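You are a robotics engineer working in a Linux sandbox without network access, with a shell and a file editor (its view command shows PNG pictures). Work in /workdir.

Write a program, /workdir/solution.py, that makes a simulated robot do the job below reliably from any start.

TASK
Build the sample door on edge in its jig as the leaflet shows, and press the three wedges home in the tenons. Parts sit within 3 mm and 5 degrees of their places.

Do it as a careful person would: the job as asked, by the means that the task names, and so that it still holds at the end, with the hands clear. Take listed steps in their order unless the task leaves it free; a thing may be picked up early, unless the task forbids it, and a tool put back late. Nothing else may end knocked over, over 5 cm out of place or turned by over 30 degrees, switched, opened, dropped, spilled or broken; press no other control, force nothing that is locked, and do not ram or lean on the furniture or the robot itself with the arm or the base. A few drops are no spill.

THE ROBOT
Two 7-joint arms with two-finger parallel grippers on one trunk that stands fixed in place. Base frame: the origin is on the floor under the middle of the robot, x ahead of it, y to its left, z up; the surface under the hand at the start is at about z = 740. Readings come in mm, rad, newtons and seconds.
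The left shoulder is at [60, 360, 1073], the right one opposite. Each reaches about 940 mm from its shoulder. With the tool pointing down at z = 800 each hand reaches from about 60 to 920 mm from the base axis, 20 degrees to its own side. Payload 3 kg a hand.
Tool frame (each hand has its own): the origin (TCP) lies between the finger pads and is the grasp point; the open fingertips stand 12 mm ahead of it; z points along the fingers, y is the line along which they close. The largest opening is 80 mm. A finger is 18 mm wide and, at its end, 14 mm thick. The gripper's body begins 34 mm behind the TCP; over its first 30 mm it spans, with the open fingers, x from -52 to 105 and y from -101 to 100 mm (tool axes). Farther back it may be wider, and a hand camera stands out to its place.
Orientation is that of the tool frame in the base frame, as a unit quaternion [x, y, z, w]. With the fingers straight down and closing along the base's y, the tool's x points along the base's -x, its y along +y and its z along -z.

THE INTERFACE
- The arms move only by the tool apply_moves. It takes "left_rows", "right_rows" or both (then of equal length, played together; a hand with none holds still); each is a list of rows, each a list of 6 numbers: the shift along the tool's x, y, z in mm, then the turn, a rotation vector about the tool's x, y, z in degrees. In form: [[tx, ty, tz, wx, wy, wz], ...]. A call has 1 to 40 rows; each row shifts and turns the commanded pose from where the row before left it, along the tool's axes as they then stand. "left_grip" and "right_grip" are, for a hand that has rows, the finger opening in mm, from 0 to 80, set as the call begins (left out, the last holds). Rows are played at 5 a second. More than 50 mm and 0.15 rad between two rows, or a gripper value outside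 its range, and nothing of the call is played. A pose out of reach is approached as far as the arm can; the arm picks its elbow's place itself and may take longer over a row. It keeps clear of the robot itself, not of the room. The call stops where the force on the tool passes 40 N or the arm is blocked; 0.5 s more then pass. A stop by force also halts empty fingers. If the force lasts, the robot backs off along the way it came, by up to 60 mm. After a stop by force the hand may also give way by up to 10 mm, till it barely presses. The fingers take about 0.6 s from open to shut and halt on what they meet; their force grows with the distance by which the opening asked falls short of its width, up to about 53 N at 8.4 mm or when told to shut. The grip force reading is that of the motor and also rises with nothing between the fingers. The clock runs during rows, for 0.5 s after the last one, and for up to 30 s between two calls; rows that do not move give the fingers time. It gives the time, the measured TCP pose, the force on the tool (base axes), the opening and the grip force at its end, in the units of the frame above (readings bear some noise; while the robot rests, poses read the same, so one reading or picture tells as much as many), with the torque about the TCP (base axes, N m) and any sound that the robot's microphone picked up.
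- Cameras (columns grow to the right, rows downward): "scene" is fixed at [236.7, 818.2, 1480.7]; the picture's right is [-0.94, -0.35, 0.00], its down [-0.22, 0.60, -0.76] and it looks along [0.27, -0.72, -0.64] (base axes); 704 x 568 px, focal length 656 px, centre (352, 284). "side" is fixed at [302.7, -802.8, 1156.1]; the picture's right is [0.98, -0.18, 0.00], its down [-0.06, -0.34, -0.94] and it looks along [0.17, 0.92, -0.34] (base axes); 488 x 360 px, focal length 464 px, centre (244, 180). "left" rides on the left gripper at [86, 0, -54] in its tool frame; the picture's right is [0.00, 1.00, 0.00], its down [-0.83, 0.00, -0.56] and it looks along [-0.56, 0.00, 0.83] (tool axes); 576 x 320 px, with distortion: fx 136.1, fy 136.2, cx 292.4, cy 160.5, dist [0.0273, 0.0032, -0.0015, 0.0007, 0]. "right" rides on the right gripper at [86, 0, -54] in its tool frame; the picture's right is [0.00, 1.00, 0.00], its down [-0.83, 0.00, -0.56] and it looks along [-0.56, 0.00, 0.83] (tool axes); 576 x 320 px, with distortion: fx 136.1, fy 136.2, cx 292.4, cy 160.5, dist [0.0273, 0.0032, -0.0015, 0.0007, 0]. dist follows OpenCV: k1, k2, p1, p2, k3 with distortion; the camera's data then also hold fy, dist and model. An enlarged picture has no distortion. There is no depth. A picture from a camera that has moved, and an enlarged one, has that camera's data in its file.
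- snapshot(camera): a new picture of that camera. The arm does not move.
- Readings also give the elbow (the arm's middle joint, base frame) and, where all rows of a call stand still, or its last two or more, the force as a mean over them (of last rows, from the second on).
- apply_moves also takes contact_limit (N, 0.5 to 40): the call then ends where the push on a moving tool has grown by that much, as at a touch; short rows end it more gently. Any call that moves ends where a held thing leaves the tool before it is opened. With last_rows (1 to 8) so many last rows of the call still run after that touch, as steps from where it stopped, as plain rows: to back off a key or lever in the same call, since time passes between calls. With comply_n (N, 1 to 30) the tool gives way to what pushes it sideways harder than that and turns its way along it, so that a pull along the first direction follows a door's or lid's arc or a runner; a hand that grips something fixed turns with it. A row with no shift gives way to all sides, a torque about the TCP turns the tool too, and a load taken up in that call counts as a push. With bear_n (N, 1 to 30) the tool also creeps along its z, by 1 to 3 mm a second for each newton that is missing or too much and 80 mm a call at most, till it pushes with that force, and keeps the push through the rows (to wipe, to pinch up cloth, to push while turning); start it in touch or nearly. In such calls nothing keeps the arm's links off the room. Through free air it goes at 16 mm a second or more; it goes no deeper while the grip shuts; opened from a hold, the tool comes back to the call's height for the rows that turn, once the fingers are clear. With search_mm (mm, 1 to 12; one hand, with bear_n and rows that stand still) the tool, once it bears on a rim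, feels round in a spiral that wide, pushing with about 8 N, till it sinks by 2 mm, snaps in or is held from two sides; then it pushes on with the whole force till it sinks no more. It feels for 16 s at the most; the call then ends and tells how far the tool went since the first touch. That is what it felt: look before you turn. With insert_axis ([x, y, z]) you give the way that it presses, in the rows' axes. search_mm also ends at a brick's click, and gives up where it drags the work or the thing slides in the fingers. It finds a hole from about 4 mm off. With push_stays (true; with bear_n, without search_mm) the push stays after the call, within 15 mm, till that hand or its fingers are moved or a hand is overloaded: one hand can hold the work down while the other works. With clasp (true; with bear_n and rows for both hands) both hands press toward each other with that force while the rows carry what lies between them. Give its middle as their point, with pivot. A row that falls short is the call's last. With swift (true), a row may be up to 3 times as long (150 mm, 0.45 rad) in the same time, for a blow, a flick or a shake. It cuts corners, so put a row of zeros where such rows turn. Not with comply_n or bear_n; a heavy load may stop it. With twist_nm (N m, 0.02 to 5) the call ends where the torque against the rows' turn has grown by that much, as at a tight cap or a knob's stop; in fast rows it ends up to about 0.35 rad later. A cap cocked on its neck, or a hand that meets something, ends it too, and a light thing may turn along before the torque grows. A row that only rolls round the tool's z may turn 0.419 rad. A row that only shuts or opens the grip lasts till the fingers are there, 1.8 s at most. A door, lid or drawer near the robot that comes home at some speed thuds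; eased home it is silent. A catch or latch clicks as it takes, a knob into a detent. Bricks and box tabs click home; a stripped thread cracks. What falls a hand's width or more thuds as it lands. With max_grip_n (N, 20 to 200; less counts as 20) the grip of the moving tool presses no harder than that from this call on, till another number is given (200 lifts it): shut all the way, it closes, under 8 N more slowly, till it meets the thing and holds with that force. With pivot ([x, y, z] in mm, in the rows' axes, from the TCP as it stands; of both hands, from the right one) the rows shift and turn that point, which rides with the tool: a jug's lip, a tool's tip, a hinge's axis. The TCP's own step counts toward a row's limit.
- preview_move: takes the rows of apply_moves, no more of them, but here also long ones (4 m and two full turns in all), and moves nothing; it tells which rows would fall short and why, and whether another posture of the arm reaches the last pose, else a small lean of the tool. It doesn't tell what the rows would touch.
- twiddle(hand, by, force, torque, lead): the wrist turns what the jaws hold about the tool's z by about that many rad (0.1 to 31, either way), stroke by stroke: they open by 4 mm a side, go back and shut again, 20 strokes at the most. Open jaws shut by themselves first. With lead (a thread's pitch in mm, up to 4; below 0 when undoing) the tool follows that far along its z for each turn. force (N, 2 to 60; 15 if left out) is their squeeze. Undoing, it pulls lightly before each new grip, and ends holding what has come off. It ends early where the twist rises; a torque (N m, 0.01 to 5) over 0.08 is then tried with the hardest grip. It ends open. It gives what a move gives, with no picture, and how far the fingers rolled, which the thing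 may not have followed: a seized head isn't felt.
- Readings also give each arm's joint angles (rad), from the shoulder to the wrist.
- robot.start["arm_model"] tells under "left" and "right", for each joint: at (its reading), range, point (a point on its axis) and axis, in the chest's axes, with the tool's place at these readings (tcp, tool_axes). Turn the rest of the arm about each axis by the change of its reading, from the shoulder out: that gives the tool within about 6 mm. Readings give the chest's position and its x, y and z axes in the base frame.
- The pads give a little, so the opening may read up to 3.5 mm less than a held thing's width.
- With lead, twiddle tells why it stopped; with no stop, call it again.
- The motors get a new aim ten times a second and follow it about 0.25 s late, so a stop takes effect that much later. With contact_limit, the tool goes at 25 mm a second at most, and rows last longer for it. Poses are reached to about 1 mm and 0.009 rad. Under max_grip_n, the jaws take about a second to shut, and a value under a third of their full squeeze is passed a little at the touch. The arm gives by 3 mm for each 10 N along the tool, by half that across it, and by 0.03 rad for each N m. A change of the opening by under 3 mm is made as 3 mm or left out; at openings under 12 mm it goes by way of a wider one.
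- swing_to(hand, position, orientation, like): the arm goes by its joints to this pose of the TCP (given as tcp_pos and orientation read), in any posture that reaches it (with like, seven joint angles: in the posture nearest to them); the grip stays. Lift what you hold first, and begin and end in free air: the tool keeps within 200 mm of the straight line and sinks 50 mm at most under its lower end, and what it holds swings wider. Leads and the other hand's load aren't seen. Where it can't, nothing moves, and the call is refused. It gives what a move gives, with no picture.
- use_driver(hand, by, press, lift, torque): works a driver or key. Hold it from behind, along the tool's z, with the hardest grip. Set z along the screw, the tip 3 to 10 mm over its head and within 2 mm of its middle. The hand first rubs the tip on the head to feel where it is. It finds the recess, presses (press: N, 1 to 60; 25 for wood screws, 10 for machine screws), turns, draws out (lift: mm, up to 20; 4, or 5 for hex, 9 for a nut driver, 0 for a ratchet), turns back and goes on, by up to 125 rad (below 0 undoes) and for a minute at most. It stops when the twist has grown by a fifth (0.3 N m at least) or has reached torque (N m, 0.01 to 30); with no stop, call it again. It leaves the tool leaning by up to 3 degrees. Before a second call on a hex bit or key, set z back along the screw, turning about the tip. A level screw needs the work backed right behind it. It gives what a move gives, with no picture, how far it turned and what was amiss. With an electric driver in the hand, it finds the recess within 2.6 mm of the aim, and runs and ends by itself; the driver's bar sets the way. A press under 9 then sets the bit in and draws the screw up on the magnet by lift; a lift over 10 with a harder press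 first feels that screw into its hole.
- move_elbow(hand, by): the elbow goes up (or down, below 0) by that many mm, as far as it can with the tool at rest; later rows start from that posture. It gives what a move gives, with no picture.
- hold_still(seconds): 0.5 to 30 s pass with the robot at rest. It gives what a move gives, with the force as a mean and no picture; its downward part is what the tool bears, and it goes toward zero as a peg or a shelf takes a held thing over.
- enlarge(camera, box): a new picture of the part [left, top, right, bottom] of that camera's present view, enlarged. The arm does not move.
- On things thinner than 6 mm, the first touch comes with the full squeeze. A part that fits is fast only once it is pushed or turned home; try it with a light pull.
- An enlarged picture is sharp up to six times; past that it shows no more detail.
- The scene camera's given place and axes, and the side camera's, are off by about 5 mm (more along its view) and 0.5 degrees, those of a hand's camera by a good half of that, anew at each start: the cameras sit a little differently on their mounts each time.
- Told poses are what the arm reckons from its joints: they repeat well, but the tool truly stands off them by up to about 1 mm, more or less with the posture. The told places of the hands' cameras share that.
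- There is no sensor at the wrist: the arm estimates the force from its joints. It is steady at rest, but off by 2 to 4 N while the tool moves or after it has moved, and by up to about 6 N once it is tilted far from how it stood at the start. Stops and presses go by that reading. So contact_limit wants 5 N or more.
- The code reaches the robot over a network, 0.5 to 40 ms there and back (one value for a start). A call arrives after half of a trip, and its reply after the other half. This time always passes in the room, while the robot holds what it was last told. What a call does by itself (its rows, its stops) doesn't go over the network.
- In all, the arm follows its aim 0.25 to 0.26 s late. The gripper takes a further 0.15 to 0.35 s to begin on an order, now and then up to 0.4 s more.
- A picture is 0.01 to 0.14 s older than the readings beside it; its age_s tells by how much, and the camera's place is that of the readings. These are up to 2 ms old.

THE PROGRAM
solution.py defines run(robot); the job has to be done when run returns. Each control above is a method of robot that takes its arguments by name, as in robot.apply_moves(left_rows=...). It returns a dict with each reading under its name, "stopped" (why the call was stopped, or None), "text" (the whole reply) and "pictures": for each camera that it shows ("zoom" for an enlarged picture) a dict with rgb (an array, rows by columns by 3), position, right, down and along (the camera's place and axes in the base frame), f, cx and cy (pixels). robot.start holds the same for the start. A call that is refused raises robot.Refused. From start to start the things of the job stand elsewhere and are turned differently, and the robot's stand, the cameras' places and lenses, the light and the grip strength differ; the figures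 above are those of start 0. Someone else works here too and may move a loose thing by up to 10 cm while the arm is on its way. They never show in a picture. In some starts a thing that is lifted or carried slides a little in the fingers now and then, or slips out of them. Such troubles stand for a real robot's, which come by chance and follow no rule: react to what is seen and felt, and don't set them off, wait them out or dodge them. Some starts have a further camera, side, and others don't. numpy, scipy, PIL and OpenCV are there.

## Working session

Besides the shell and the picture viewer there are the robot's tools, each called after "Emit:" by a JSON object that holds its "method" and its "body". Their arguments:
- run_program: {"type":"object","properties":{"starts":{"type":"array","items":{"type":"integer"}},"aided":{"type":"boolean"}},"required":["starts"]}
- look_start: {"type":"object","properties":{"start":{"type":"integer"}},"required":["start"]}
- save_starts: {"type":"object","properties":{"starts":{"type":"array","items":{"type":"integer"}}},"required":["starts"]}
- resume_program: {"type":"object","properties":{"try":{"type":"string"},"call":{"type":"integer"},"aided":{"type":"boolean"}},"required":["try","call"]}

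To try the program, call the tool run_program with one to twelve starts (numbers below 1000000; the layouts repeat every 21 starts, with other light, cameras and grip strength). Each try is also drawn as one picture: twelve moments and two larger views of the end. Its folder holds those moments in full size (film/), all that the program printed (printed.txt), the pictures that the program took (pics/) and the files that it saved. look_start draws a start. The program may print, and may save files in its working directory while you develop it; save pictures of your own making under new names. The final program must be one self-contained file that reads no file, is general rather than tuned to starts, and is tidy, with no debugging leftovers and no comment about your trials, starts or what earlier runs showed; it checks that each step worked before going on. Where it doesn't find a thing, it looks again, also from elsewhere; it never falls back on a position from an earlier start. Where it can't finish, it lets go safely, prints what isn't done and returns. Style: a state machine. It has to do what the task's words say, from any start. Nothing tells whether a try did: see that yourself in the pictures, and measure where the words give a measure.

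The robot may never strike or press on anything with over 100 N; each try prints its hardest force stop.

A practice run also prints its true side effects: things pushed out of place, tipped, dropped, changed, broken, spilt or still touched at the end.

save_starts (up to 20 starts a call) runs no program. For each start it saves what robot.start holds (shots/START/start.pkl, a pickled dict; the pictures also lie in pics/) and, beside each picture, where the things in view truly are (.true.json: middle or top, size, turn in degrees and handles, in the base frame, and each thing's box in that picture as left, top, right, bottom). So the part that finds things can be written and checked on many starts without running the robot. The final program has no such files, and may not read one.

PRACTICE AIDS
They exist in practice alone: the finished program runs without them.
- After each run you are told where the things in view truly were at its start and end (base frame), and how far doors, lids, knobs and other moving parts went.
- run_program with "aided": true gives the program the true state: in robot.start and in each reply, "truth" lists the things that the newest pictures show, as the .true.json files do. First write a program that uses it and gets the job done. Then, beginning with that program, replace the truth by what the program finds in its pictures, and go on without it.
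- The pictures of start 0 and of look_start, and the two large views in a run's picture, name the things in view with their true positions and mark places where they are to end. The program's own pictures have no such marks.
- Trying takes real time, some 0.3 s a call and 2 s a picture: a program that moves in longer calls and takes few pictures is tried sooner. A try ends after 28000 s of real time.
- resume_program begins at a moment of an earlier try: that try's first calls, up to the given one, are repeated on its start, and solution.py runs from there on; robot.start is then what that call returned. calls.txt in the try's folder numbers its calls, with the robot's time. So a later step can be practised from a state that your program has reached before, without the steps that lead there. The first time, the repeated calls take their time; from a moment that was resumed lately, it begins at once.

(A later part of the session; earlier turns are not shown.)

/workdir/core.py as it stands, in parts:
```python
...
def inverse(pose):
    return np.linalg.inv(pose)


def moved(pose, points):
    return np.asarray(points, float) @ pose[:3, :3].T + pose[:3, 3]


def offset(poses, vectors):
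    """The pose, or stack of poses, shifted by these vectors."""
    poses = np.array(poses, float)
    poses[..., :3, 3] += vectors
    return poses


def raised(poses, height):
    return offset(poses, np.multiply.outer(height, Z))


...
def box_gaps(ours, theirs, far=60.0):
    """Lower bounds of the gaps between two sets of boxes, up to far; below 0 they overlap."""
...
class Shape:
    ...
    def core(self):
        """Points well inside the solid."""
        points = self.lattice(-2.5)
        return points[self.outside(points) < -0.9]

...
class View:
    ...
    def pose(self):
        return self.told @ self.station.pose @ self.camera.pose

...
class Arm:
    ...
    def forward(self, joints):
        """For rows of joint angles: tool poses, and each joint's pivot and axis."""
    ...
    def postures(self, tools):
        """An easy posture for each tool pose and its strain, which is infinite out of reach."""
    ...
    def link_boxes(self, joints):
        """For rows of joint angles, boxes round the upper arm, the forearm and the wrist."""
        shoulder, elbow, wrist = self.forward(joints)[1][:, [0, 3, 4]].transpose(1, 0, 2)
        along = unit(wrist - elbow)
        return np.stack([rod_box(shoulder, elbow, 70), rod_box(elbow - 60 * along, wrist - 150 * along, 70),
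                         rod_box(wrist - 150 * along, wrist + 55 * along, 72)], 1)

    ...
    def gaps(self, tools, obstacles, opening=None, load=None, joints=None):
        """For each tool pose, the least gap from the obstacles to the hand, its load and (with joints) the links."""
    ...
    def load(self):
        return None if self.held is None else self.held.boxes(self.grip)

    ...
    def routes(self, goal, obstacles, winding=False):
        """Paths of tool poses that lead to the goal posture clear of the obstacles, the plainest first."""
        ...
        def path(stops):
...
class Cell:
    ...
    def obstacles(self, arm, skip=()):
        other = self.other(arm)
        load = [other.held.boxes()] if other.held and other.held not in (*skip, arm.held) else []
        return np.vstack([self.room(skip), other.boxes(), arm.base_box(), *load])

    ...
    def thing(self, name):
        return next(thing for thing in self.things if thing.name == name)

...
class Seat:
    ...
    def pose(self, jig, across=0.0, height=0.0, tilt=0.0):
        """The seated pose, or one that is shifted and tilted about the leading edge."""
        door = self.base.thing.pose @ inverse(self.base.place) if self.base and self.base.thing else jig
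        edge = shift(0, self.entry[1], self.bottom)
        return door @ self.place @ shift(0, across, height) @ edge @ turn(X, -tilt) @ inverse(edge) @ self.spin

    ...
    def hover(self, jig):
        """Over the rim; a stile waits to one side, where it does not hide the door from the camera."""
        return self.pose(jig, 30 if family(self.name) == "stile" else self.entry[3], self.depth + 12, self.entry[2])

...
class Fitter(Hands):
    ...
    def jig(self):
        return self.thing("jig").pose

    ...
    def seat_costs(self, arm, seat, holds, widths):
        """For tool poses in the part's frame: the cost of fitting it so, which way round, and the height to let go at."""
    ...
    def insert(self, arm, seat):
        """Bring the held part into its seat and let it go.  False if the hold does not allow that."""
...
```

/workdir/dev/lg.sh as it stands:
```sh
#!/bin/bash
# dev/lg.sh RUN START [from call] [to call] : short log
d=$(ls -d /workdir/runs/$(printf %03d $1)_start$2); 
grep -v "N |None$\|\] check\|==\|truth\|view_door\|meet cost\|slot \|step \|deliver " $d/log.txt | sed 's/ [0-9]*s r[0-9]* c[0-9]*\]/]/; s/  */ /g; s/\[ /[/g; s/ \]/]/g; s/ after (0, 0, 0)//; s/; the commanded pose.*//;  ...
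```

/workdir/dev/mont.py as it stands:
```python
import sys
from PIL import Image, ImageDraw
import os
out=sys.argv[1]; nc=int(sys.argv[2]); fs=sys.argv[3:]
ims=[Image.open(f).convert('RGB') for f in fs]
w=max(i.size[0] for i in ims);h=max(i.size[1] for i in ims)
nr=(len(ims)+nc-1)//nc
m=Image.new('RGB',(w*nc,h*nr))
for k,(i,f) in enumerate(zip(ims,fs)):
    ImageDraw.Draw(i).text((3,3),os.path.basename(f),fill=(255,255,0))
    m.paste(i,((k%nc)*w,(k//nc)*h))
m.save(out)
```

Emit:
{"method": "run_program", "body": {"starts": [46,50,47,48]}}

```text
start 46: the program ran to its end; ended at 1784 s after 1812 calls; force stops 0; side effects: none; picture: runs/043_start46/film.png
truly, at the start (base frame, mm): hinge stile middle [516.0, -2.0, 758.0], turned 104.0 degrees; lock stile middle [400.0, 19.0, 758.0], turned 95.0 degrees; end rail middle [718.0, 231.0, 763.0], turned -93.0 degrees; lock rail middle [685.0, 149.0, 758.0], turned -107.0 degrees; end rail middle [671.0, 276.0, 775.0], turned -87.0 degrees; red door board middle [451.0, -280.0, 767.0], turned -90.0 degrees; red door board middle [583.0, -280.0, 767.0], turned -90.0 degrees; white door board middle [539.0, -280.0, 767.0], turned -90.0 degrees; white door board middle [671.0, -280.0, 767.0], turned -90.0 degrees; red door board middle [495.0, -280.0, 767.0], turned -90.0 degrees; red door board middle [627.0, -280.0, 767.0], turned -90.0 degrees; tenon wedge middle [518.0, 425.0, 763.0], turned -90.0 degrees; tenon wedge middle [566.0, 425.0, 763.0], turned -90.0 degrees; tenon wedge middle [614.0, 425.0, 763.0], turned -90.0 degrees; leaflet middle [827.0, -36.0, 873.0], turned -88.0 degrees
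truly, at the end (base frame, mm): hinge stile middle [606.0, 20.0, 766.0], turned 90.0 degrees; lock stile middle [400.0, 19.0, 758.0], turned 95.0 degrees; end rail middle [606.0, -112.0, 853.0], turned 90.0 degrees; lock rail middle [606.0, 19.0, 854.0], turned -90.0 degrees; end rail middle [606.0, 152.0, 853.0], turned -90.0 degrees; red door board middle [607.0, 84.0, 887.0], turned -90.0 degrees; red door board middle [606.0, -46.0, 800.0], turned -90.0 degrees; white door board middle [606.0, 86.0, 843.0], turned -90.0 degrees; white door board middle [606.0, -47.0, 843.0], turned -90.0 degrees; red door board middle [606.0, 86.0, 800.0], turned -90.0 degrees; red door board middle [697.0, -41.0, 744.0], turned 92.0 degrees; tenon wedge middle [518.0, 425.0, 763.0], turned -90.0 degrees; tenon wedge middle [566.0, 425.0, 763.0], turned -90.0 degrees; tenon wedge middle [614.0, 425.0, 763.0], turned -90.0 degrees
Trouble in state fit_in: the red board has left the fingers
Trouble in state make_room: the red board cannot be grasped
Trouble in state make_room: the red board cannot be grasped
Trouble in state choose: no red board is found
Trouble in state choose: no red board is found
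Trouble in state make_room: the red board cannot be grasped
Trouble in state choose: no red board is found
Trouble in state make_room: the red board cannot be grasped
Trouble in state make_room: the red board cannot be grasped
Trouble in state make_room: the red board cannot be grasped
Trouble in state make_room: the red board cannot be grasped
Trouble in state make_room: the red board cannot be grasped
Trouble in state choose: no red board is found
Not done: red board, lock stile, wedge, wedge, wedge

start 50: the program ran to its end; ended at 1703 s after 1569 calls; force stops 0; side effects: none; picture: runs/043_start50/film.png
truly, at the start (base frame, mm): hinge stile middle [348.0, 9.0, 758.0], turned 85.0 degrees; lock stile middle [291.0, -30.0, 758.0], turned -90.0 degrees; end rail middle [319.0, 113.0, 758.0], turned -124.0 degrees; lock rail middle [432.0, -94.0, 784.0], turned -52.0 degrees; end rail middle [233.0, 368.0, 758.0], turned 171.0 degrees; red door board middle [301.0, -330.0, 767.0], turned -90.0 degrees; red door board middle [433.0, -330.0, 767.0], turned -90.0 degrees; white door board middle [389.0, -330.0, 767.0], turned -90.0 degrees; white door board middle [521.0, -330.0, 767.0], turned -90.0 degrees; red door board middle [345.0, -330.0, 767.0], turned -90.0 degrees; red door board middle [477.0, -330.0, 767.0], turned -90.0 degrees; tenon wedge middle [368.0, 375.0, 763.0], turned -90.0 degrees; tenon wedge middle [416.0, 375.0, 763.0], turned -90.0 degrees; tenon wedge middle [464.0, 375.0, 763.0], turned -90.0 degrees; leaflet middle [690.0, -30.0, 873.0], turned -90.0 degrees; mitred side middle [421.0, -583.0, 751.0], turned 0.0 degrees
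truly, at the end (base frame, mm): hinge stile middle [456.0, -30.0, 766.0], turned 90.0 degrees; lock stile middle [456.0, -30.0, 922.0], turned -90.0 degrees; end rail middle [456.0, 102.0, 853.0], turned -90.0 degrees; lock rail middle [456.0, -30.0, 853.0], turned -90.0 degrees; end rail middle [456.0, -162.0, 853.0], turned 90.0 degrees; red door board middle [456.0, -96.0, 887.0], turned -90.0 degrees; red door board middle [456.0, 36.0, 887.0], turned -90.0 degrees; white door board middle [456.0, -96.0, 843.0], turned -90.0 degrees; white door board middle [456.0, 36.0, 843.0], turned -90.0 degrees; red door board middle [456.0, 36.0, 800.0], turned -90.0 degrees; red door board middle [456.0, -97.0, 800.0], turned -90.0 degrees; tenon wedge middle [587.0, -86.0, 744.0], turned -83.0 degrees; tenon wedge middle [456.0, 102.0, 943.0], turned -89.0 degrees; tenon wedge middle [456.0, -162.0, 943.0], turned -90.0 degrees; mitred side middle [421.0, -583.0, 751.0], turned 0.0 degrees; mitred side middle [421.0, -647.0, 751.0], turned -180.0 degrees
Trouble in state fit_in: the white board has left the fingers
Trouble in state fit_in: the left hand does not get to its next place
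Trouble in state fit_in: the left hand does not get to its next place
Trouble in state fit_in: the left hand does not get to its next place
Trouble in state fit_in: the wedge has left the fingers
Trouble in state make_room: the wedge cannot be grasped
Trouble in state make_room: the wedge cannot be grasped
Trouble in state make_room: the wedge cannot be grasped
Trouble in state make_room: the wedge cannot be grasped
Trouble in state make_room: the wedge cannot be grasped
Trouble in state make_room: the wedge cannot be grasped
Trouble in state make_room: the wedge cannot be grasped
Trouble in state make_room: the wedge cannot be grasped
Not done: wedge

start 47: the program ran to its end; ended at 1755 s after 1655 calls; force stops 0; side effects: none; picture: runs/043_start47/film.png
truly, at the start (base frame, mm): hinge stile middle [594.0, -140.0, 758.0], turned -92.0 degrees; lock stile middle [534.0, -63.0, 758.0], turned -93.0 degrees; end rail middle [731.0, -68.0, 755.0], turned 161.0 degrees; lock rail middle [714.0, 201.0, 775.0], turned 174.0 degrees; end rail middle [750.0, -164.0, 751.0], turned 166.0 degrees; red door board middle [501.0, -430.0, 767.0], turned -90.0 degrees; red door board middle [633.0, -430.0, 767.0], turned -90.0 degrees; white door board middle [589.0, -430.0, 767.0], turned -90.0 degrees; white door board middle [721.0, -430.0, 767.0], turned -90.0 degrees; red door board middle [545.0, -430.0, 767.0], turned -90.0 degrees; red door board middle [677.0, -430.0, 767.0], turned -90.0 degrees; tenon wedge middle [568.0, 275.0, 763.0], turned -90.0 degrees; tenon wedge middle [616.0, 275.0, 763.0], turned -90.0 degrees; tenon wedge middle [664.0, 275.0, 763.0], turned -90.0 degrees; leaflet middle [890.0, -130.0, 873.0], turned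 -90.0 degrees
truly, at the end (base frame, mm): hinge stile middle [656.0, -131.0, 766.0], turned -90.0 degrees; lock stile middle [534.0, -63.0, 758.0], turned -93.0 degrees; end rail middle [656.0, -263.0, 853.0], turned 90.0 degrees; lock rail middle [656.0, -130.0, 853.0], turned -90.0 degrees; end rail middle [656.0, 2.0, 853.0], turned -91.0 degrees; red door board middle [501.0, -430.0, 767.0], turned -90.0 degrees; red door board middle [656.0, -64.0, 800.0], turned 90.0 degrees; white door board middle [690.0, -47.0, 788.0], turned 92.0 degrees; white door board middle [656.0, -196.0, 843.0], turned 90.0 degrees; red door board middle [545.0, -430.0, 767.0], turned -90.0 degrees; red door board middle [656.0, -197.0, 800.0], turned 90.0 degrees; tenon wedge middle [568.0, 275.0, 763.0], turned -90.0 degrees; tenon wedge middle [616.0, 275.0, 763.0], turned -90.0 degrees; tenon wedge middle [664.0, 275.0, 763.0], turned -90.0 degrees
Trouble in state fit_in: the white board has left the fingers
Trouble in state choose: no white board is found
Trouble in state choose: no white board is found
Trouble in state choose: no white board is found
Trouble in state choose: no white board is found
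Trouble in state choose: no white board is found
Trouble in state choose: no white board is found
Trouble in state choose: no white board is found
Trouble in state choose: no white board is found
Trouble in state choose: no white board is found
Trouble in state choose: no white board is found
Trouble in state choose: no white board is found
Not done: white board, red board, red board, lock stile, wedge, wedge, wedge

start 48: the program ran to its end; ended at 1670 s after 1660 calls; force stops 0; side effects: none; picture: runs/043_start48/film.png
truly, at the start (base frame, mm): hinge stile middle [441.0, -12.0, 758.0], turned 95.0 degrees; lock stile middle [358.0, 93.0, 758.0], turned -87.0 degrees; end rail middle [625.0, 26.0, 751.0], turned -8.0 degrees; lock rail middle [727.0, 273.0, 751.0], turned -121.0 degrees; end rail middle [553.0, 380.0, 758.0], turned 87.0 degrees; red door board middle [401.0, -280.0, 767.0], turned -90.0 degrees; red door board middle [533.0, -280.0, 767.0], turned -90.0 degrees; white door board middle [489.0, -280.0, 767.0], turned -90.0 degrees; white door board middle [621.0, -280.0, 767.0], turned -90.0 degrees; red door board middle [445.0, -280.0, 767.0], turned -90.0 degrees; red door board middle [577.0, -280.0, 767.0], turned -90.0 degrees; tenon wedge middle [468.0, 425.0, 763.0], turned -90.0 degrees; tenon wedge middle [516.0, 425.0, 763.0], turned -90.0 degrees; tenon wedge middle [563.0, 426.0, 763.0], turned -90.0 degrees; leaflet middle [770.0, -37.0, 873.0], turned -91.0 degrees; mitred side middle [521.0, -533.0, 751.0], turned 0.0 degrees
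truly, at the end (base frame, mm): hinge stile middle [556.0, 20.0, 766.0], turned 90.0 degrees; lock stile middle [358.0, 93.0, 758.0], turned -87.0 degrees; end rail middle [556.0, -111.0, 853.0], turned 90.0 degrees; lock rail middle [557.0, 20.0, 853.0], turned 90.0 degrees; end rail middle [557.0, 152.0, 853.0], turned -90.0 degrees; red door board middle [576.0, -76.0, 787.0], turned -85.0 degrees; red door board middle [556.0, 86.0, 800.0], turned -90.0 degrees; white door board middle [557.0, 86.0, 843.0], turned -90.0 degrees; white door board middle [556.0, -46.0, 843.0], turned -90.0 degrees; red door board middle [557.0, 86.0, 887.0], turned -90.0 degrees; red door board middle [556.0, -45.0, 800.0], turned -90.0 degrees; tenon wedge middle [468.0, 425.0, 763.0], turned -90.0 degrees; tenon wedge middle [516.0, 425.0, 763.0], turned -90.0 degrees; tenon wedge middle [564.0, 426.0, 763.0], turned -90.0 degrees; mitred side middle [521.0, -533.0, 751.0], turned 0.0 degrees
Trouble in state fit_in: the red board has left the fingers
Trouble in state make_room: the red board cannot be grasped
Trouble in state make_room: the red board cannot be grasped
Trouble in state make_room: the red board cannot be grasped
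Trouble in state make_room: the red board cannot be grasped
Trouble in state make_room: the red board cannot be grasped
Trouble in state make_room: the red board cannot be grasped
Trouble in state make_room: the red board cannot be grasped
Trouble in state make_room: the red board cannot be grasped
Trouble in state make_room: the red board cannot be grasped
Trouble in state make_room: the red board cannot be grasped
Trouble in state make_room: the red board cannot be grasped
Not done: red board, lock stile, wedge, wedge, wedge
```

```bash
cd /workdir; for s in 46 50 47 48; do echo "#### $s"; n=$(grep -n "INJECT" runs/043_start$s/log.txt | head -1 | cut -d: -f1); tail -n +$n runs/043_start$s/log.txt | grep "INJECT\|found\|push\|leaflet\|drag\|TROUBLE\|fetch " | sed 's/ [0-9]*s r[0-9]* c[0-9]*\]/]/; s/  */ /g' | cut -c1-160 | head -22; done
```

```text
#### 46
[361] INJECT behind drop red board at [634.92 86.05 994.64]
[363] TROUBLE the red board has left the fingers
[408] leaflet 0.93 moved [3.4 1.6]
[408] leaflet at [127.1 -60.1 3.61] #ov/046
[408] found lock stile 0.74 [398.99 20.12 757.5 ] [0. 0. 1.]
[408] found red board 0.39 [697.36 -41.23 745.32] [ 0.02 -1. -0.03]
[408] fetch red board at [ 494.66 -279.56 766.78] left cost 0.2 grasp [16. 0. 20.] z [ 0. -0. -1.] width 9.0 opening 35.0
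[438] fetch white board at [ 671.03 -279.87 766.46] right cost 0.0 grasp [-16. 0. 16.5] z [ 0. -0. -1.] width 9.0 opening 35.0
[467] fetch white board at [ 538.73 -279.66 766.46] right cost 0.0 grasp [-16. 0. 16.5] z [-0. -0. -1.] width 9.0 opening 35.0
[494] fetch red board at [ 450.51 -279.38 766.69] left cost 0.0 grasp [ 0. 0. 16.5] z [ 0. -0.01 -1. ] width 9.0 opening 35.0
[525] push leaflet 38 cost 3.7 right at [760.76 -38.66 847.97] z [ 0.26 0.01 -0.97]
[579] leaflet 0.89 moved [4. 1.8]
[579] leaflet at [151.75 -55.8 4.79] #ov/067
[579] found lock stile 0.76 [398.98 20.1 757.5 ] [0. 0. 1.]
[579] found red board 0.30 [697.38 -41.01 745.22] [ 0.02 -1. -0.01]
[647] found lock stile 0.75 [399.01 20.08 757.47] [0. 0. 1.]
[647] found red board 0.37 [697.33 -41.14 745.35] [-0.02 -1. 0.02]
[647] TROUBLE the red board cannot be grasped
[688] leaflet 0.91 moved [5.1 0.8]
[688] leaflet at [152.53 -54.09 3.78] #ov/068
[753] found lock stile 0.75 [398.95 20.08 757.4 ] [-0. -0. 1.]
[753] found red board 0.37 [697.37 -41.26 745.29] [ 0.02 -1. -0.01]
#### 50
[369] INJECT behind drop white board at [497.07 -95.72 995.65]
[371] TROUBLE the white board has left the fingers
[417] leaflet 0.83 moved [5.8 1. ]
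[417] leaflet at [138.02 0.44 5.48] #ov/047
[417] found lock stile 0.82 [290.65 -30.11 758.03] [-0. -0. 1.]
[417] found white board 0.42 [ 571.1 -111.42 746.66] [ 0.04 -1. 0.04]
[417] fetch white board at [ 388.87 -330.61 767.44] left cost 0.6 grasp [10.72 0. 23.14] z [-0.01 -0.26 -0.97] width 9.0 opening 35.0
[446] push leaflet 38 cost 2.7 right at [607.16 -29.88 824.04] z [ 0.26 0. -0.97]
[501] leaflet 0.84 moved [5.8 0.2]
[501] leaflet at [151.71 1.21 5.37] #ov/053
[501] found lock stile 0.82 [290.71 -30.07 758.22] [ 0. -0. 1.]
[501] found white board 0.41 [ 571.91 -111.13 745.41] [ 0.02 -1. -0.01]
[501] drag white board by [ 6. -170. 0.] 18 deg right cost 3.6 opening 0.0 then 2.662044888261945
[511] drag white board by [ 12. -12. 0.] 0 deg right cost 1.0 opening 61.80473433169152 then 1.2616812508458366
[521] fetch white board at [ 591.89 -290.68 744.58] right cost 1.4 grasp [-40. -10.5 0. ] z [ 0. 0. -1.] width 43.4 opening 69.4
[561] fetch red board at [ 300.89 -330.3 767.32] left cost 0.1 grasp [ 0.91 0. 16.38] z [-0. -0.26 -0.96] width 9.0 opening 35.0
[603] fetch red board at [ 433.17 -330.48 767.19] left cost 0.3 grasp [ 0. 0. 16.5] z [-0.01 0. -1. ] width 9.0 opening 35.0
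[629] fetch lock stile at [290.71 -30.07 758.22] left cost 0.0 grasp [0. 0. 3.5] z [-0. -0. -1.] width 22.0 opening 48.0
[659] fetch wedge at [464.36 376.3 762.6 ] left cost 0.5 grasp [ 1.81 0. 14.76] z [ 0. -0.26 -0.97] width 8.6 opening 34.6
[686] fetch wedge at [416.26 376.3 762.64] right cost 0.7 grasp [-2.72 0. 18.14] z [-0. 0.26 -0.97] width 8.6 opening 34.6
[717] fetch wedge at [368.28 376.09 762.49] left cost 1.6 grasp [ 1.81 0. 14.76] z [-0. -0.26 -0.97] width 8.6 opening 34.6
[729] TROUBLE the left hand does not get to its next place
#### 47
[486] INJECT behind drop white board at [687.11 -63.74 995.27]
[488] TROUBLE the white board has left the fingers
[532] leaflet 0.90 moved [6.5 0.4]
[532] leaflet at [151.82 0.83 5.41] #ov/063
[532] found lock stile 0.71 [532.89 -62.26 757.18] [-0. -0. 1.]
[532] found None 0.00 None None
[593] found lock stile 0.70 [532.79 -62.22 757.27] [-0. 0. 1.]
[593] found None 0.00 None None
[593] TROUBLE no white board is found
[634] leaflet 0.91 moved [8.3 1.1]
[634] leaflet at [151.71 0.53 5.19] #ov/064
[695] found lock stile 0.71 [532.79 -62.23 757.29] [ 0. -0. 1.]
[695] found None 0.00 None None
[695] TROUBLE no white board is found
[738] leaflet 0.91 moved [6.3 0.9]
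[738] leaflet at [152.25 1.03 4.9 ] #ov/065
[798] found lock stile 0.70 [532.86 -62.25 757.28] [-0. 0. 1.]
[798] found None 0.00 None None
[798] TROUBLE no white board is found
[844] leaflet 0.91 moved [7.2 0.8]
[844] leaflet at [151.88 0.76 5.38] #ov/066
[909] found lock stile 0.72 [532.83 -62.22 757.28] [0. 0. 1.]
#### 48
[432] INJECT behind drop red board at [581.48 -44.58 994.81]
[434] TROUBLE the red board has left the fingers
[476] leaflet 0.85 moved [6.7 0.4]
[476] leaflet at [117.95 -56.04 5. ] #ov/062
[476] found lock stile 0.75 [357.01 93.36 757.74] [ 0. -0. 1.]
[476] found red board 0.49 [575.25 -77.21 788.5 ] [-0.01 -0.26 -0.97]
[476] push leaflet 38 cost 3.7 right at [701.63 -35.89 849.56] z [ 0.26 -0. -0.97]
[526] leaflet 0.90 moved [5.6 0.2]
[526] leaflet at [131.44 -55.02 5.26] #ov/063
[587] found lock stile 0.74 [357.1 93.42 757.74] [0. 0. 1.]
[587] found red board 0.36 [574.69 -75.58 788.48] [-0. -0.39 -0.92]
[587] TROUBLE the red board cannot be grasped
[630] leaflet 0.90 moved [5.7 0.4]
[630] leaflet at [131.6 -54.99 5.27] #ov/064
[692] found lock stile 0.75 [357.05 93.36 757.69] [-0. 0. 1.]
[692] found red board 0.48 [576.08 -75.35 788.13] [ 0.02 0.3 -0.95]
[692] TROUBLE the red board cannot be grasped
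[737] leaflet 0.89 moved [5.5 0.4]
[737] leaflet at [132.08 -55.5 4.99] #ov/065
[802] found lock stile 0.74 [357.08 93.36 757.78] [ 0. -0. 1.]
[802] found red board 0.50 [575.87 -75.32 787.32] [ 0.01 0.31 -0.95]
[802] TROUBLE the red board cannot be grasped
```

```bash
cd /workdir && ls runs/043_start46/film/ | head -20; python - <<'E'
import glob,cv2,numpy as np
ims=[]
for s in (46,50,47,48):
    f=sorted(glob.glob(f'/workdir/runs/043_start{s}/film/*')); print(f[-3:])
E
```

```text
00_0s.png
01_60s.png
02_107s.png
03_157s.png
04_244s.png
05_390s.png
06_614s.png
07_807s.png
08_997s.png
09_1176s.png
10_1453s.png
11_1784s.png
['/workdir/runs/043_start46/film/09_1176s.png', '/workdir/runs/043_start46/film/10_1453s.png', '/workdir/runs/043_start46/film/11_1784s.png']
['/workdir/runs/043_start50/film/09_1179s.png', '/workdir/runs/043_start50/film/10_1384s.png', '/workdir/runs/043_start50/film/11_1703s.png']
['/workdir/runs/043_start47/film/09_1274s.png', '/workdir/runs/043_start47/film/10_1489s.png', '/workdir/runs/043_start47/film/11_1755s.png']
['/workdir/runs/043_start48/film/09_1208s.png', '/workdir/runs/043_start48/film/10_1416s.png', '/workdir/runs/043_start48/film/11_1670s.png']
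```

```bash
cd /workdir && python dev/mont.py /tmp/m.png 2 runs/043_start{46,50,47,48}/film/11_*.png; python -c "
import cv2; print(cv2.imread('/tmp/m.png').shape)"; dev/lg.sh 43 50 717 900 | grep -v "preview" | head -60
```

```text
(800, 1280, 3)
[717] seen wedge 132.0 q 0.62 colour 1.00 44 off [0.47 -0.02 0.79 -0.03 0.04 0.03]
[717] seen wedge -132.0 q 1.00 colour 0.00 0 off [0. 0. 0. 0. -0. 0.]
[717] fetch wedge at [368.28 376.09 762.49] left cost 1.6 grasp [1.81 0. 14.76] z [-0. -0.26 -0.97] width 8.6 opening 34.6
[724] confirm wedge q 0.68 moved [1.8 0.6] #091
[729] grip wedge q 0.81 opening 7.8 change [-0.28 0.43 -0.58 -0.14 -0.03 0.09] #092
[729] no way for left
[729] no way for left
[729] TROUBLE the left hand does not get to its next place
[730] grip wedge q 0.83 opening 7.8 change [0. 0.02 -0. -0. 0. 0.] #093
[730] no way for left
[730] no way for left
[730] TROUBLE the left hand does not get to its next place
[731] grip wedge q 0.84 opening 7.8 change [0. -0.02 -0.01 0. 0. -0.] #094
[731] no way for left
[731] no way for left
[731] TROUBLE the left hand does not get to its next place
[732] grip wedge q 0.83 opening 7.8 change [0. -0.01 -0. 0.01 0. -0.] #095
[732] no way for left
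[732] no way for left
[737] > apply_moves stopped in row 4 (left hand): the force on the tool changed by as much as was asked
[778] leaflet 0.87 moved [6.8 1.1]
[778] leaflet at [151.83 0.64 5.41] #096
[778] seen red board 66.0 q 1.00 colour 0.70 155 off [0. 0. 0. 0. -0. 0.]
[778] seen red board -66.0 q 1.00 colour 0.61 112 off [-0. 0. 0. 0. -0. 0.]
[778] found wedge 0.57 [640.5 391.32 759.25] [-0.01 0.02 1.]
[778] missing []
[778] fetch wedge at [640.5 391.32 759.25] left cost 0.4 grasp [-0. 0. 15.] z [0.02 0.01 -1.] width 8.6 opening 34.6
[785] confirm wedge q 0.83 moved [1.6 0.6] #097
[790] grip wedge q 0.79 opening 7.8 change [-0.27 0.38 -0.32 -0.1 -0.42 0.03] #098
[795] INJECT behind drop wedge at [476.31 -30.41 992.47]
[796] > apply_moves heard: thud |thud
[797] TROUBLE the wedge has left the fingers
[838] leaflet 0.87 moved [7.4 0.3]
[838] leaflet at [151.97 1.19 5.66] #099
[838] seen red board 66.0 q 1.00 colour 0.70 155 off [0. 0. 0. 0. -0. 0.]
[838] seen red board -66.0 q 1.00 colour 0.66 116 off [-0. 0. 0. 0. -0. 0.]
[838] found wedge 0.57 [588.11 -85.78 744.71] [-0. -1. -0.01]
[838] missing []
[838] TROUBLE the wedge cannot be grasped
[881] leaflet 0.88 moved [6.4 0.5]
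[881] leaflet at [152.16 0.88 5.11] #100
```

View /tmp/m.png

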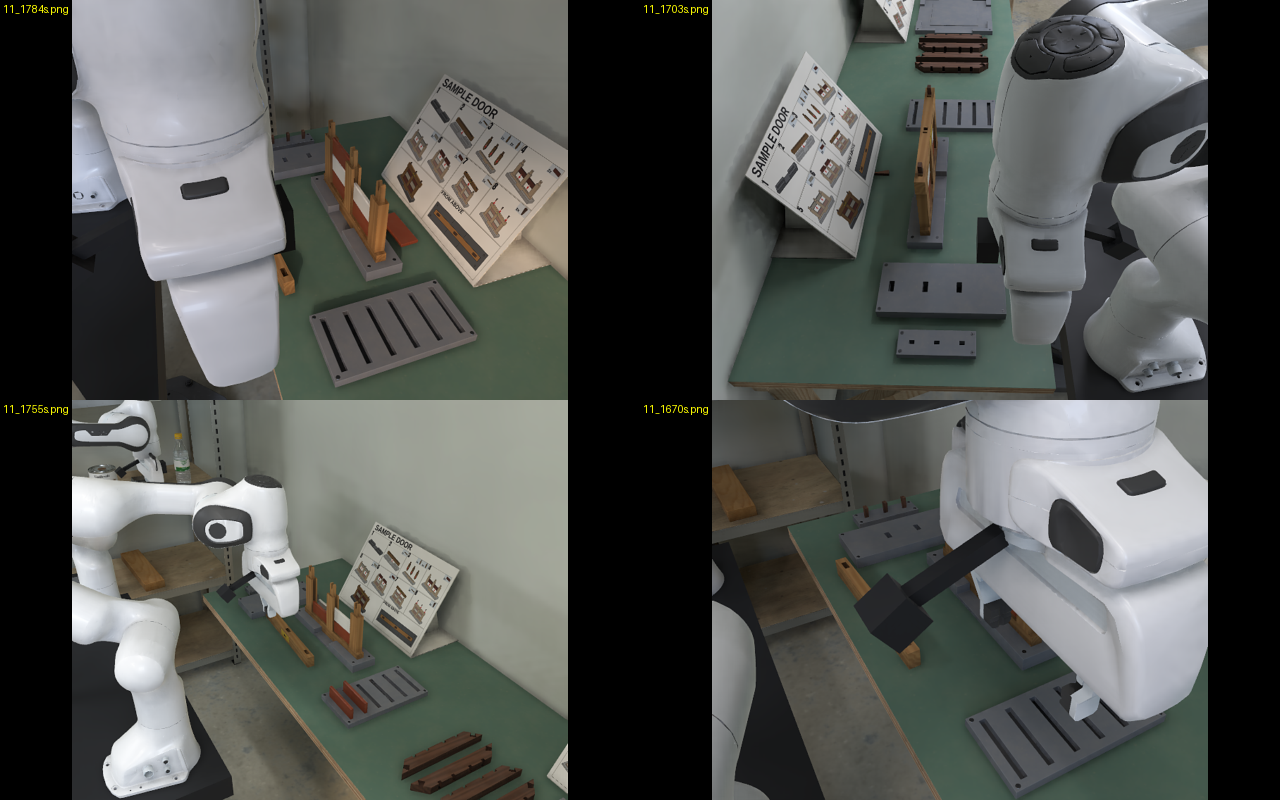

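```bash
cd /workdir && grep -n "bench \|leaflet" runs/043_start47/log.txt | head -5; grep -n "bench " runs/043_start{50,46,48}/log.txt; for s in 46 50 48; do grep -A4 "push leaflet" runs/043_start$s/log.txt | cut -c1-220; done; python - <<'E'
import sys,pickle,glob
sys.path.insert(0,'/workdir')
import numpy as np, core
from core import *
np.set_printoptions(precision=1,suppress=True,linewidth=200)
last=None
for f in sorted(glob.glob('/workdir/runs/043_start47/st/*.pkl')):
    j=pickle.load(open(f,'rb'))
    if j.bench is None: continue
    p=moved(inverse(j.bench),j.thing('leaflet').pose[:3,3])
    if last is None or np.abs(p-last).max()>1: print(f[-20:],p)
    last=p
E
grep -n "" runs/043_start46/calls.txt | sed -n 526,536p | cut -c1-260
```

```text
2:[14 6s r14 c1] bench 0.67 [ 655. -125.  740.] leaflet 0.97 [ 797. -126.  740.]
56:[104 127s r183 c38] push leaflet 38 cost 1.7 right at [ 791.2  -129.56  795.71] z [ 0.26 -0.   -0.97]
59:[154 175s r234 c40] leaflet 0.92 moved [5.5 0.7]
60:[154 175s r234 c40] leaflet at [152.29   0.83   4.98] #ov/009
269:[532 746s r1080 c148] leaflet 0.90 moved [6.5 0.4]
runs/043_start50/log.txt:2:[14 7s r13 c2] bench 0.53 [455. -35. 740.] leaflet 0.99 [599. -34. 740.]
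runs/043_start46/log.txt:2:[14 6s r11 c2] bench 0.71 [600.  25. 740.] leaflet 0.96 [730. -34. 740.]
runs/043_start48/log.txt:2:[14 6s r11 c2] bench 0.71 [555.  20. 740.] leaflet 0.95 [672. -32. 740.]
[525 717s r1122 c142] push leaflet 38 cost 3.7 right at [760.76 -38.66 847.97] z [ 0.26  0.01 -0.97]
[534 736s r1138 c142]    > apply_moves stopped in row 12 (right hand): the force on the tool changed by as much as was asked; the commanded pose now lies on the row's line, as far along as the tool got |None
[535 737s r1140 c142] == search
[579 767s r1181 c144] leaflet 0.89 moved [4.  1.8]
[579 767s r1181 c144] leaflet at [151.75 -55.8    4.79] #ov/067
[446 626s r970 c114] push leaflet 38 cost 2.7 right at [607.16 -29.88 824.04] z [ 0.26  0.   -0.97]
[455 645s r985 c114]    > apply_moves stopped in row 9 (right hand): the force on the tool changed by as much as was asked; the commanded pose now lies on the row's line, as far along as the tool got |None
[456 646s r986 c114] == search
[501 678s r1029 c116] leaflet 0.84 moved [5.8 0.2]
[501 678s r1030 c116] leaflet at [151.71   1.21   5.37] #ov/053
[476 643s r990 c135] push leaflet 38 cost 3.7 right at [701.63 -35.89 849.56] z [ 0.26 -0.   -0.97]
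[481 661s r1003 c136]    > apply_moves stopped in row 9 (right hand): the force on the tool changed by as much as was asked; the commanded pose now lies on the row's line, as far along as the tool got |None
[482 662s r1006 c136] == search
[526 692s r1052 c138] leaflet 0.90 moved [5.6 0.2]
[526 692s r1052 c138] leaflet at [131.44 -55.02   5.26] #ov/063
_start47/st/0056.pkl [138.1   0.2   4.2]
_start47/st/0110.pkl [151.7   0.2   4.2]
526:526 719.8 s preview_move
527:527 723.7 s apply_moves
528:528 724.4 s apply_moves
529:529 725.5 s apply_moves
530:530 725.5 s preview_move
531:531 730.6 s apply_moves
532:532 731.3 s apply_moves
533:533 733.0 s apply_moves
534:534 736.0 s apply_moves
535:535 737.3 s apply_moves
536:536 737.3 s preview_move
```

```bash
cd /workdir && ls runs/043_start50/st | sed -n '/072/p'; cat > /tmp/t7.py <<'E'
import sys,pickle,glob
sys.path.insert(0,'/workdir')
import numpy as np, core
from core import *
np.set_printoptions(precision=2,suppress=True,linewidth=200)
core.note=lambda t,**k:print('   ',t)
for f in sorted(glob.glob('/workdir/runs/043_start50/st/0729*')):
    j=pickle.load(open(f,'rb'))
    if j.state=='fit_in': break
arm,seat=j.arm,j.task
costs, which, drops = j.seat_costs(arm, seat, inverse(arm.grip)[None], np.array([arm.opening])); print(costs,which,drops)
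sym=arm.held.shape.symmetries[which[0]]; above=raised(seat.hover(j.jig),35)@sym@inverse(arm.grip)
for tool in (offset(above,50*j.jig[:3,1]),above,raised(above,-35),seat.pose(j.jig)@sym@inverse(arm.grip)):
    q,s=arm.postures(tool); print(tool[:3,3],tool[:3,2],tool[:3,0],q,s, arm.gaps(tool,j.obstacles(arm),None,arm.load(),q))
print(arm.low,arm.high)
E
python /tmp/t7.py
```

```text
0729.pkl
0729fit_in.pkl
0729recover.pkl
[0.61] [0] [0.]
[ 396.58  -28.44 1019.83] [ 0.25 -0.25 -0.93] [ 0.07  0.97 -0.24] [[ 0.47 -0.18  0.4   2.53  0.1   0.42 -0.81]] [0.] [56.37]
[ 446.58  -28.45 1019.83] [ 0.25 -0.25 -0.93] [ 0.07  0.97 -0.24] [[ 0.41 -0.07  0.38  2.42  0.06  0.43 -0.86]] [0.] [45.]
[446.58 -28.45 984.83] [ 0.25 -0.25 -0.93] [ 0.07  0.97 -0.24] [[ 0.41  0.    0.38  2.45  0.    0.33 -0.82]] [0.] [10.]
[454.77 -28.44 956.99] [-0.   -0.25 -0.97] [ 0.    0.97 -0.25] [[ 0.38  0.12  0.37  2.31  0.27  0.57 -1.04]] [0.01] [-15.3]
[-2.86 -1.73 -2.86  0.1  -2.86 -0.58 -3.65] [2.86 1.73 2.86 3.04 2.86 3.12 2.08]
```

```bash
cd /workdir && cat >> /tmp/t7.py <<'E'
print('start',arm.tool[:3,3],arm.tool[:3,2],arm.tool[:3,0],arm.joints)
ob=j.obstacles(arm); q=arm.postures(above)[0][0]
print(arm.gaps(arm.tool,ob,None,arm.load(),arm.joints))
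js=np.linspace(arm.joints,q,14); ts=arm.forward(js)[0]
print(ts[:,:3,3].T); print(arm.gaps(ts,ob,None,arm.load(),js)); print(arm.gaps(ts,ob,None,arm.load()))
print(box_gaps(arm.link_boxes(arm.joints)[0],ob).min(1), box_gaps(arm.link_boxes(arm.joints)[0],ob).argmin(1),len(ob))
print(len(list(itertools.islice(arm.routes(q,ob),3))),len(list(itertools.islice(arm.routes(q,ob,True),3))))
E
python /tmp/t7.py | tail -12;  dev/lg.sh 43 47 50 260 | grep -v "preview\|seen\|grip\|entered\|lowered\|line_up" | head -50
```

```text
[446.58 -28.45 984.83] [ 0.25 -0.25 -0.93] [ 0.07  0.97 -0.24] [[ 0.41  0.    0.38  2.45  0.    0.33 -0.82]] [0.] [10.]
[454.77 -28.44 956.99] [-0.   -0.25 -0.97] [ 0.    0.97 -0.25] [[ 0.38  0.12  0.37  2.31  0.27  0.57 -1.04]] [0.01] [-15.3]
[-2.86 -1.73 -2.86  0.1  -2.86 -0.58 -3.65] [2.86 1.73 2.86 3.04 2.86 3.12 2.08]
start [368.  377.1 848.3] [ 0.   -0.25 -0.97] [ 0.    0.97 -0.25] [ 0.9  -0.34 -1.22  2.99 -0.2   0.36 -1.68]
[-28.]
[[ 367.76  393.87  418.19  440.23  459.52  475.6   488.04  496.44  500.46  499.79  494.18  483.49  467.62  446.58]
 [ 377.38  370.42  358.21  340.85  318.51  291.52  260.28  225.27  187.08  146.32  103.67   59.84   15.56  -28.45]
 [ 848.57  865.66  883.23  900.76  917.78  933.9   948.84  962.41  974.55  985.33  994.92 1003.6  1011.75 1019.83]]
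[-28.   -10.01   6.22  20.52  32.76  42.88  50.85  56.7   47.4   30.5   23.8   32.39  36.59  45.  ]
[51.81 60.   60.   60.   60.   60.   60.   60.   47.4  30.5  23.8  32.39 36.59 45.  ]
[-95.82  -4.31 -28.  ] [52 52 52] 53
0 3
[56] found hinge stile 0.79 [593.22 -140. 757.21] [0. 0.01 1.]
[56] found lock stile 0.72 [533.05 -62.31 757.42] [-0. -0.01 1.]
[56] found lock rail 0.66 [749.62 -163.69 750.24] [0. -1. 0.]
[56] found end rail 0.68 [730.07 -67.27 754.29] [0.11 0.99 -0.04]
[56] found lock rail 0.70 [712.83 201.64 774.48] [-0.01 -1. -0.]
[56] missing []
[56] drag lock rail by [-24.98 -84.81 0.] 6 deg right cost 0.0 opening 75.0 then 3.2904543610287873
[60] confirm lock rail q 0.87 moved [1.3 0.2] #001
[62] > apply_moves stopped in row 6 (right hand): the force on the tool changed by as much as was asked
[66] confirm lock rail q 0.85 moved [5.4 1.2] #002
[66] fetch end rail at [730.07 -67.27 754.29] right cost 2.2 grasp [0. 9.09 -62.25] z [0.05 0.47 -0.88] width 36.0 opening 62.0
[71] confirm end rail q 0.89 moved [1.1 0.1] #003
[82] > apply_moves stopped in row 4 (right hand): the force on the tool changed by as much as was asked
[84] drag lock rail by [6.97 -12.21 0.] 6 deg right cost 1.0 opening 75.0 then 2.8170407497183905
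[88] confirm lock rail q 0.69 moved [1.3 0.4] #005
[90] > apply_moves stopped in row 7 (right hand): the force on the tool changed by as much as was asked
[94] confirm lock rail q 0.66 moved [10.5 4.] #006
[94] drag lock rail by [6.96 -12.24 0.] 6 deg right cost 2.0 opening 75.0 then 2.0068782068499713
[98] confirm lock rail q 0.68 moved [0.3 0.1] #007
[100] > apply_moves stopped in row 6 (right hand): the force on the tool changed by as much as was asked
[104] confirm lock rail q 0.67 moved [9. 3.5] #008
[104] push leaflet 38 cost 1.7 right at [791.2 -129.56 795.71] z [0.26 -0. -0.97]
[109] > apply_moves stopped in row 10 (right hand): the force on the tool changed by as much as was asked
[154] leaflet 0.92 moved [5.5 0.7]
[154] leaflet at [152.29 0.83 4.98] #009
[154] found hinge stile 0.80 [593.21 -140.06 757.15] [0. 0.01 1.]
[154] found lock stile 0.74 [533. -62.32 757.37] [0. 0. 1.]
[154] found lock rail 0.74 [735.35 -250.98 750.1] [0.01 -1. 0.]
[154] found end rail 0.73 [465.34 -218.63 750.38] [-0.02 1. -0.]
[154] found lock rail 0.74 [712.99 201.65 774.46] [-0.02 -1. -0.]
[154] missing []
[154] drag lock rail by [-13.97 0.26 0.] 12 deg right cost 3.0 opening 75.0 then 1.3082677493579165
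[158] confirm lock rail q 0.69 moved [1.2 0.6] #010
[160] > apply_moves stopped in row 7 (right hand): the force on the tool changed by as much as was asked
[164] confirm lock rail q 0.65 moved [11.5 10.8] #011
[164] fetch lock rail at [732.81 -251.05 751.07] right cost 3.2 grasp [0. -3.5 -80.] z [-0. 0. -1.] width 22.0 opening 29.0
[168] confirm lock rail q 0.83 moved [0.8 0.3] #012
[177] > apply_moves stopped in row 4 (right hand): the force on the tool changed by as much as was asked
[179] fetch hinge stile at [593.21 -140.06 757.15] right cost 0.0 grasp [0. 0. 10.5] z [0.01 -0. -1.] width 22.0 opening 48.0
[186] confirm hinge stile q 0.88 moved [1. 0.8] #014
[201] > apply_moves stopped in row 4 (right hand): the force on the tool changed by as much as was asked
[209] fetch lock rail at [712.99 201.65 774.46] left cost 0.9 grasp [0. -7. -10.] z [0.02 -0. -1.] width 36.0 opening 62.0
[217] confirm lock rail q 0.83 moved [0.9 0.9] #019
[228] groove side 1 q 0.80 n 29 dark [0.58 0.63 0.7] #021
[236] groove side -1 q 0.72 n 29 dark [0.65 0.71 0.82] #022
[246] pass_on q 0.82 moved [2.1 0.3] #023
```

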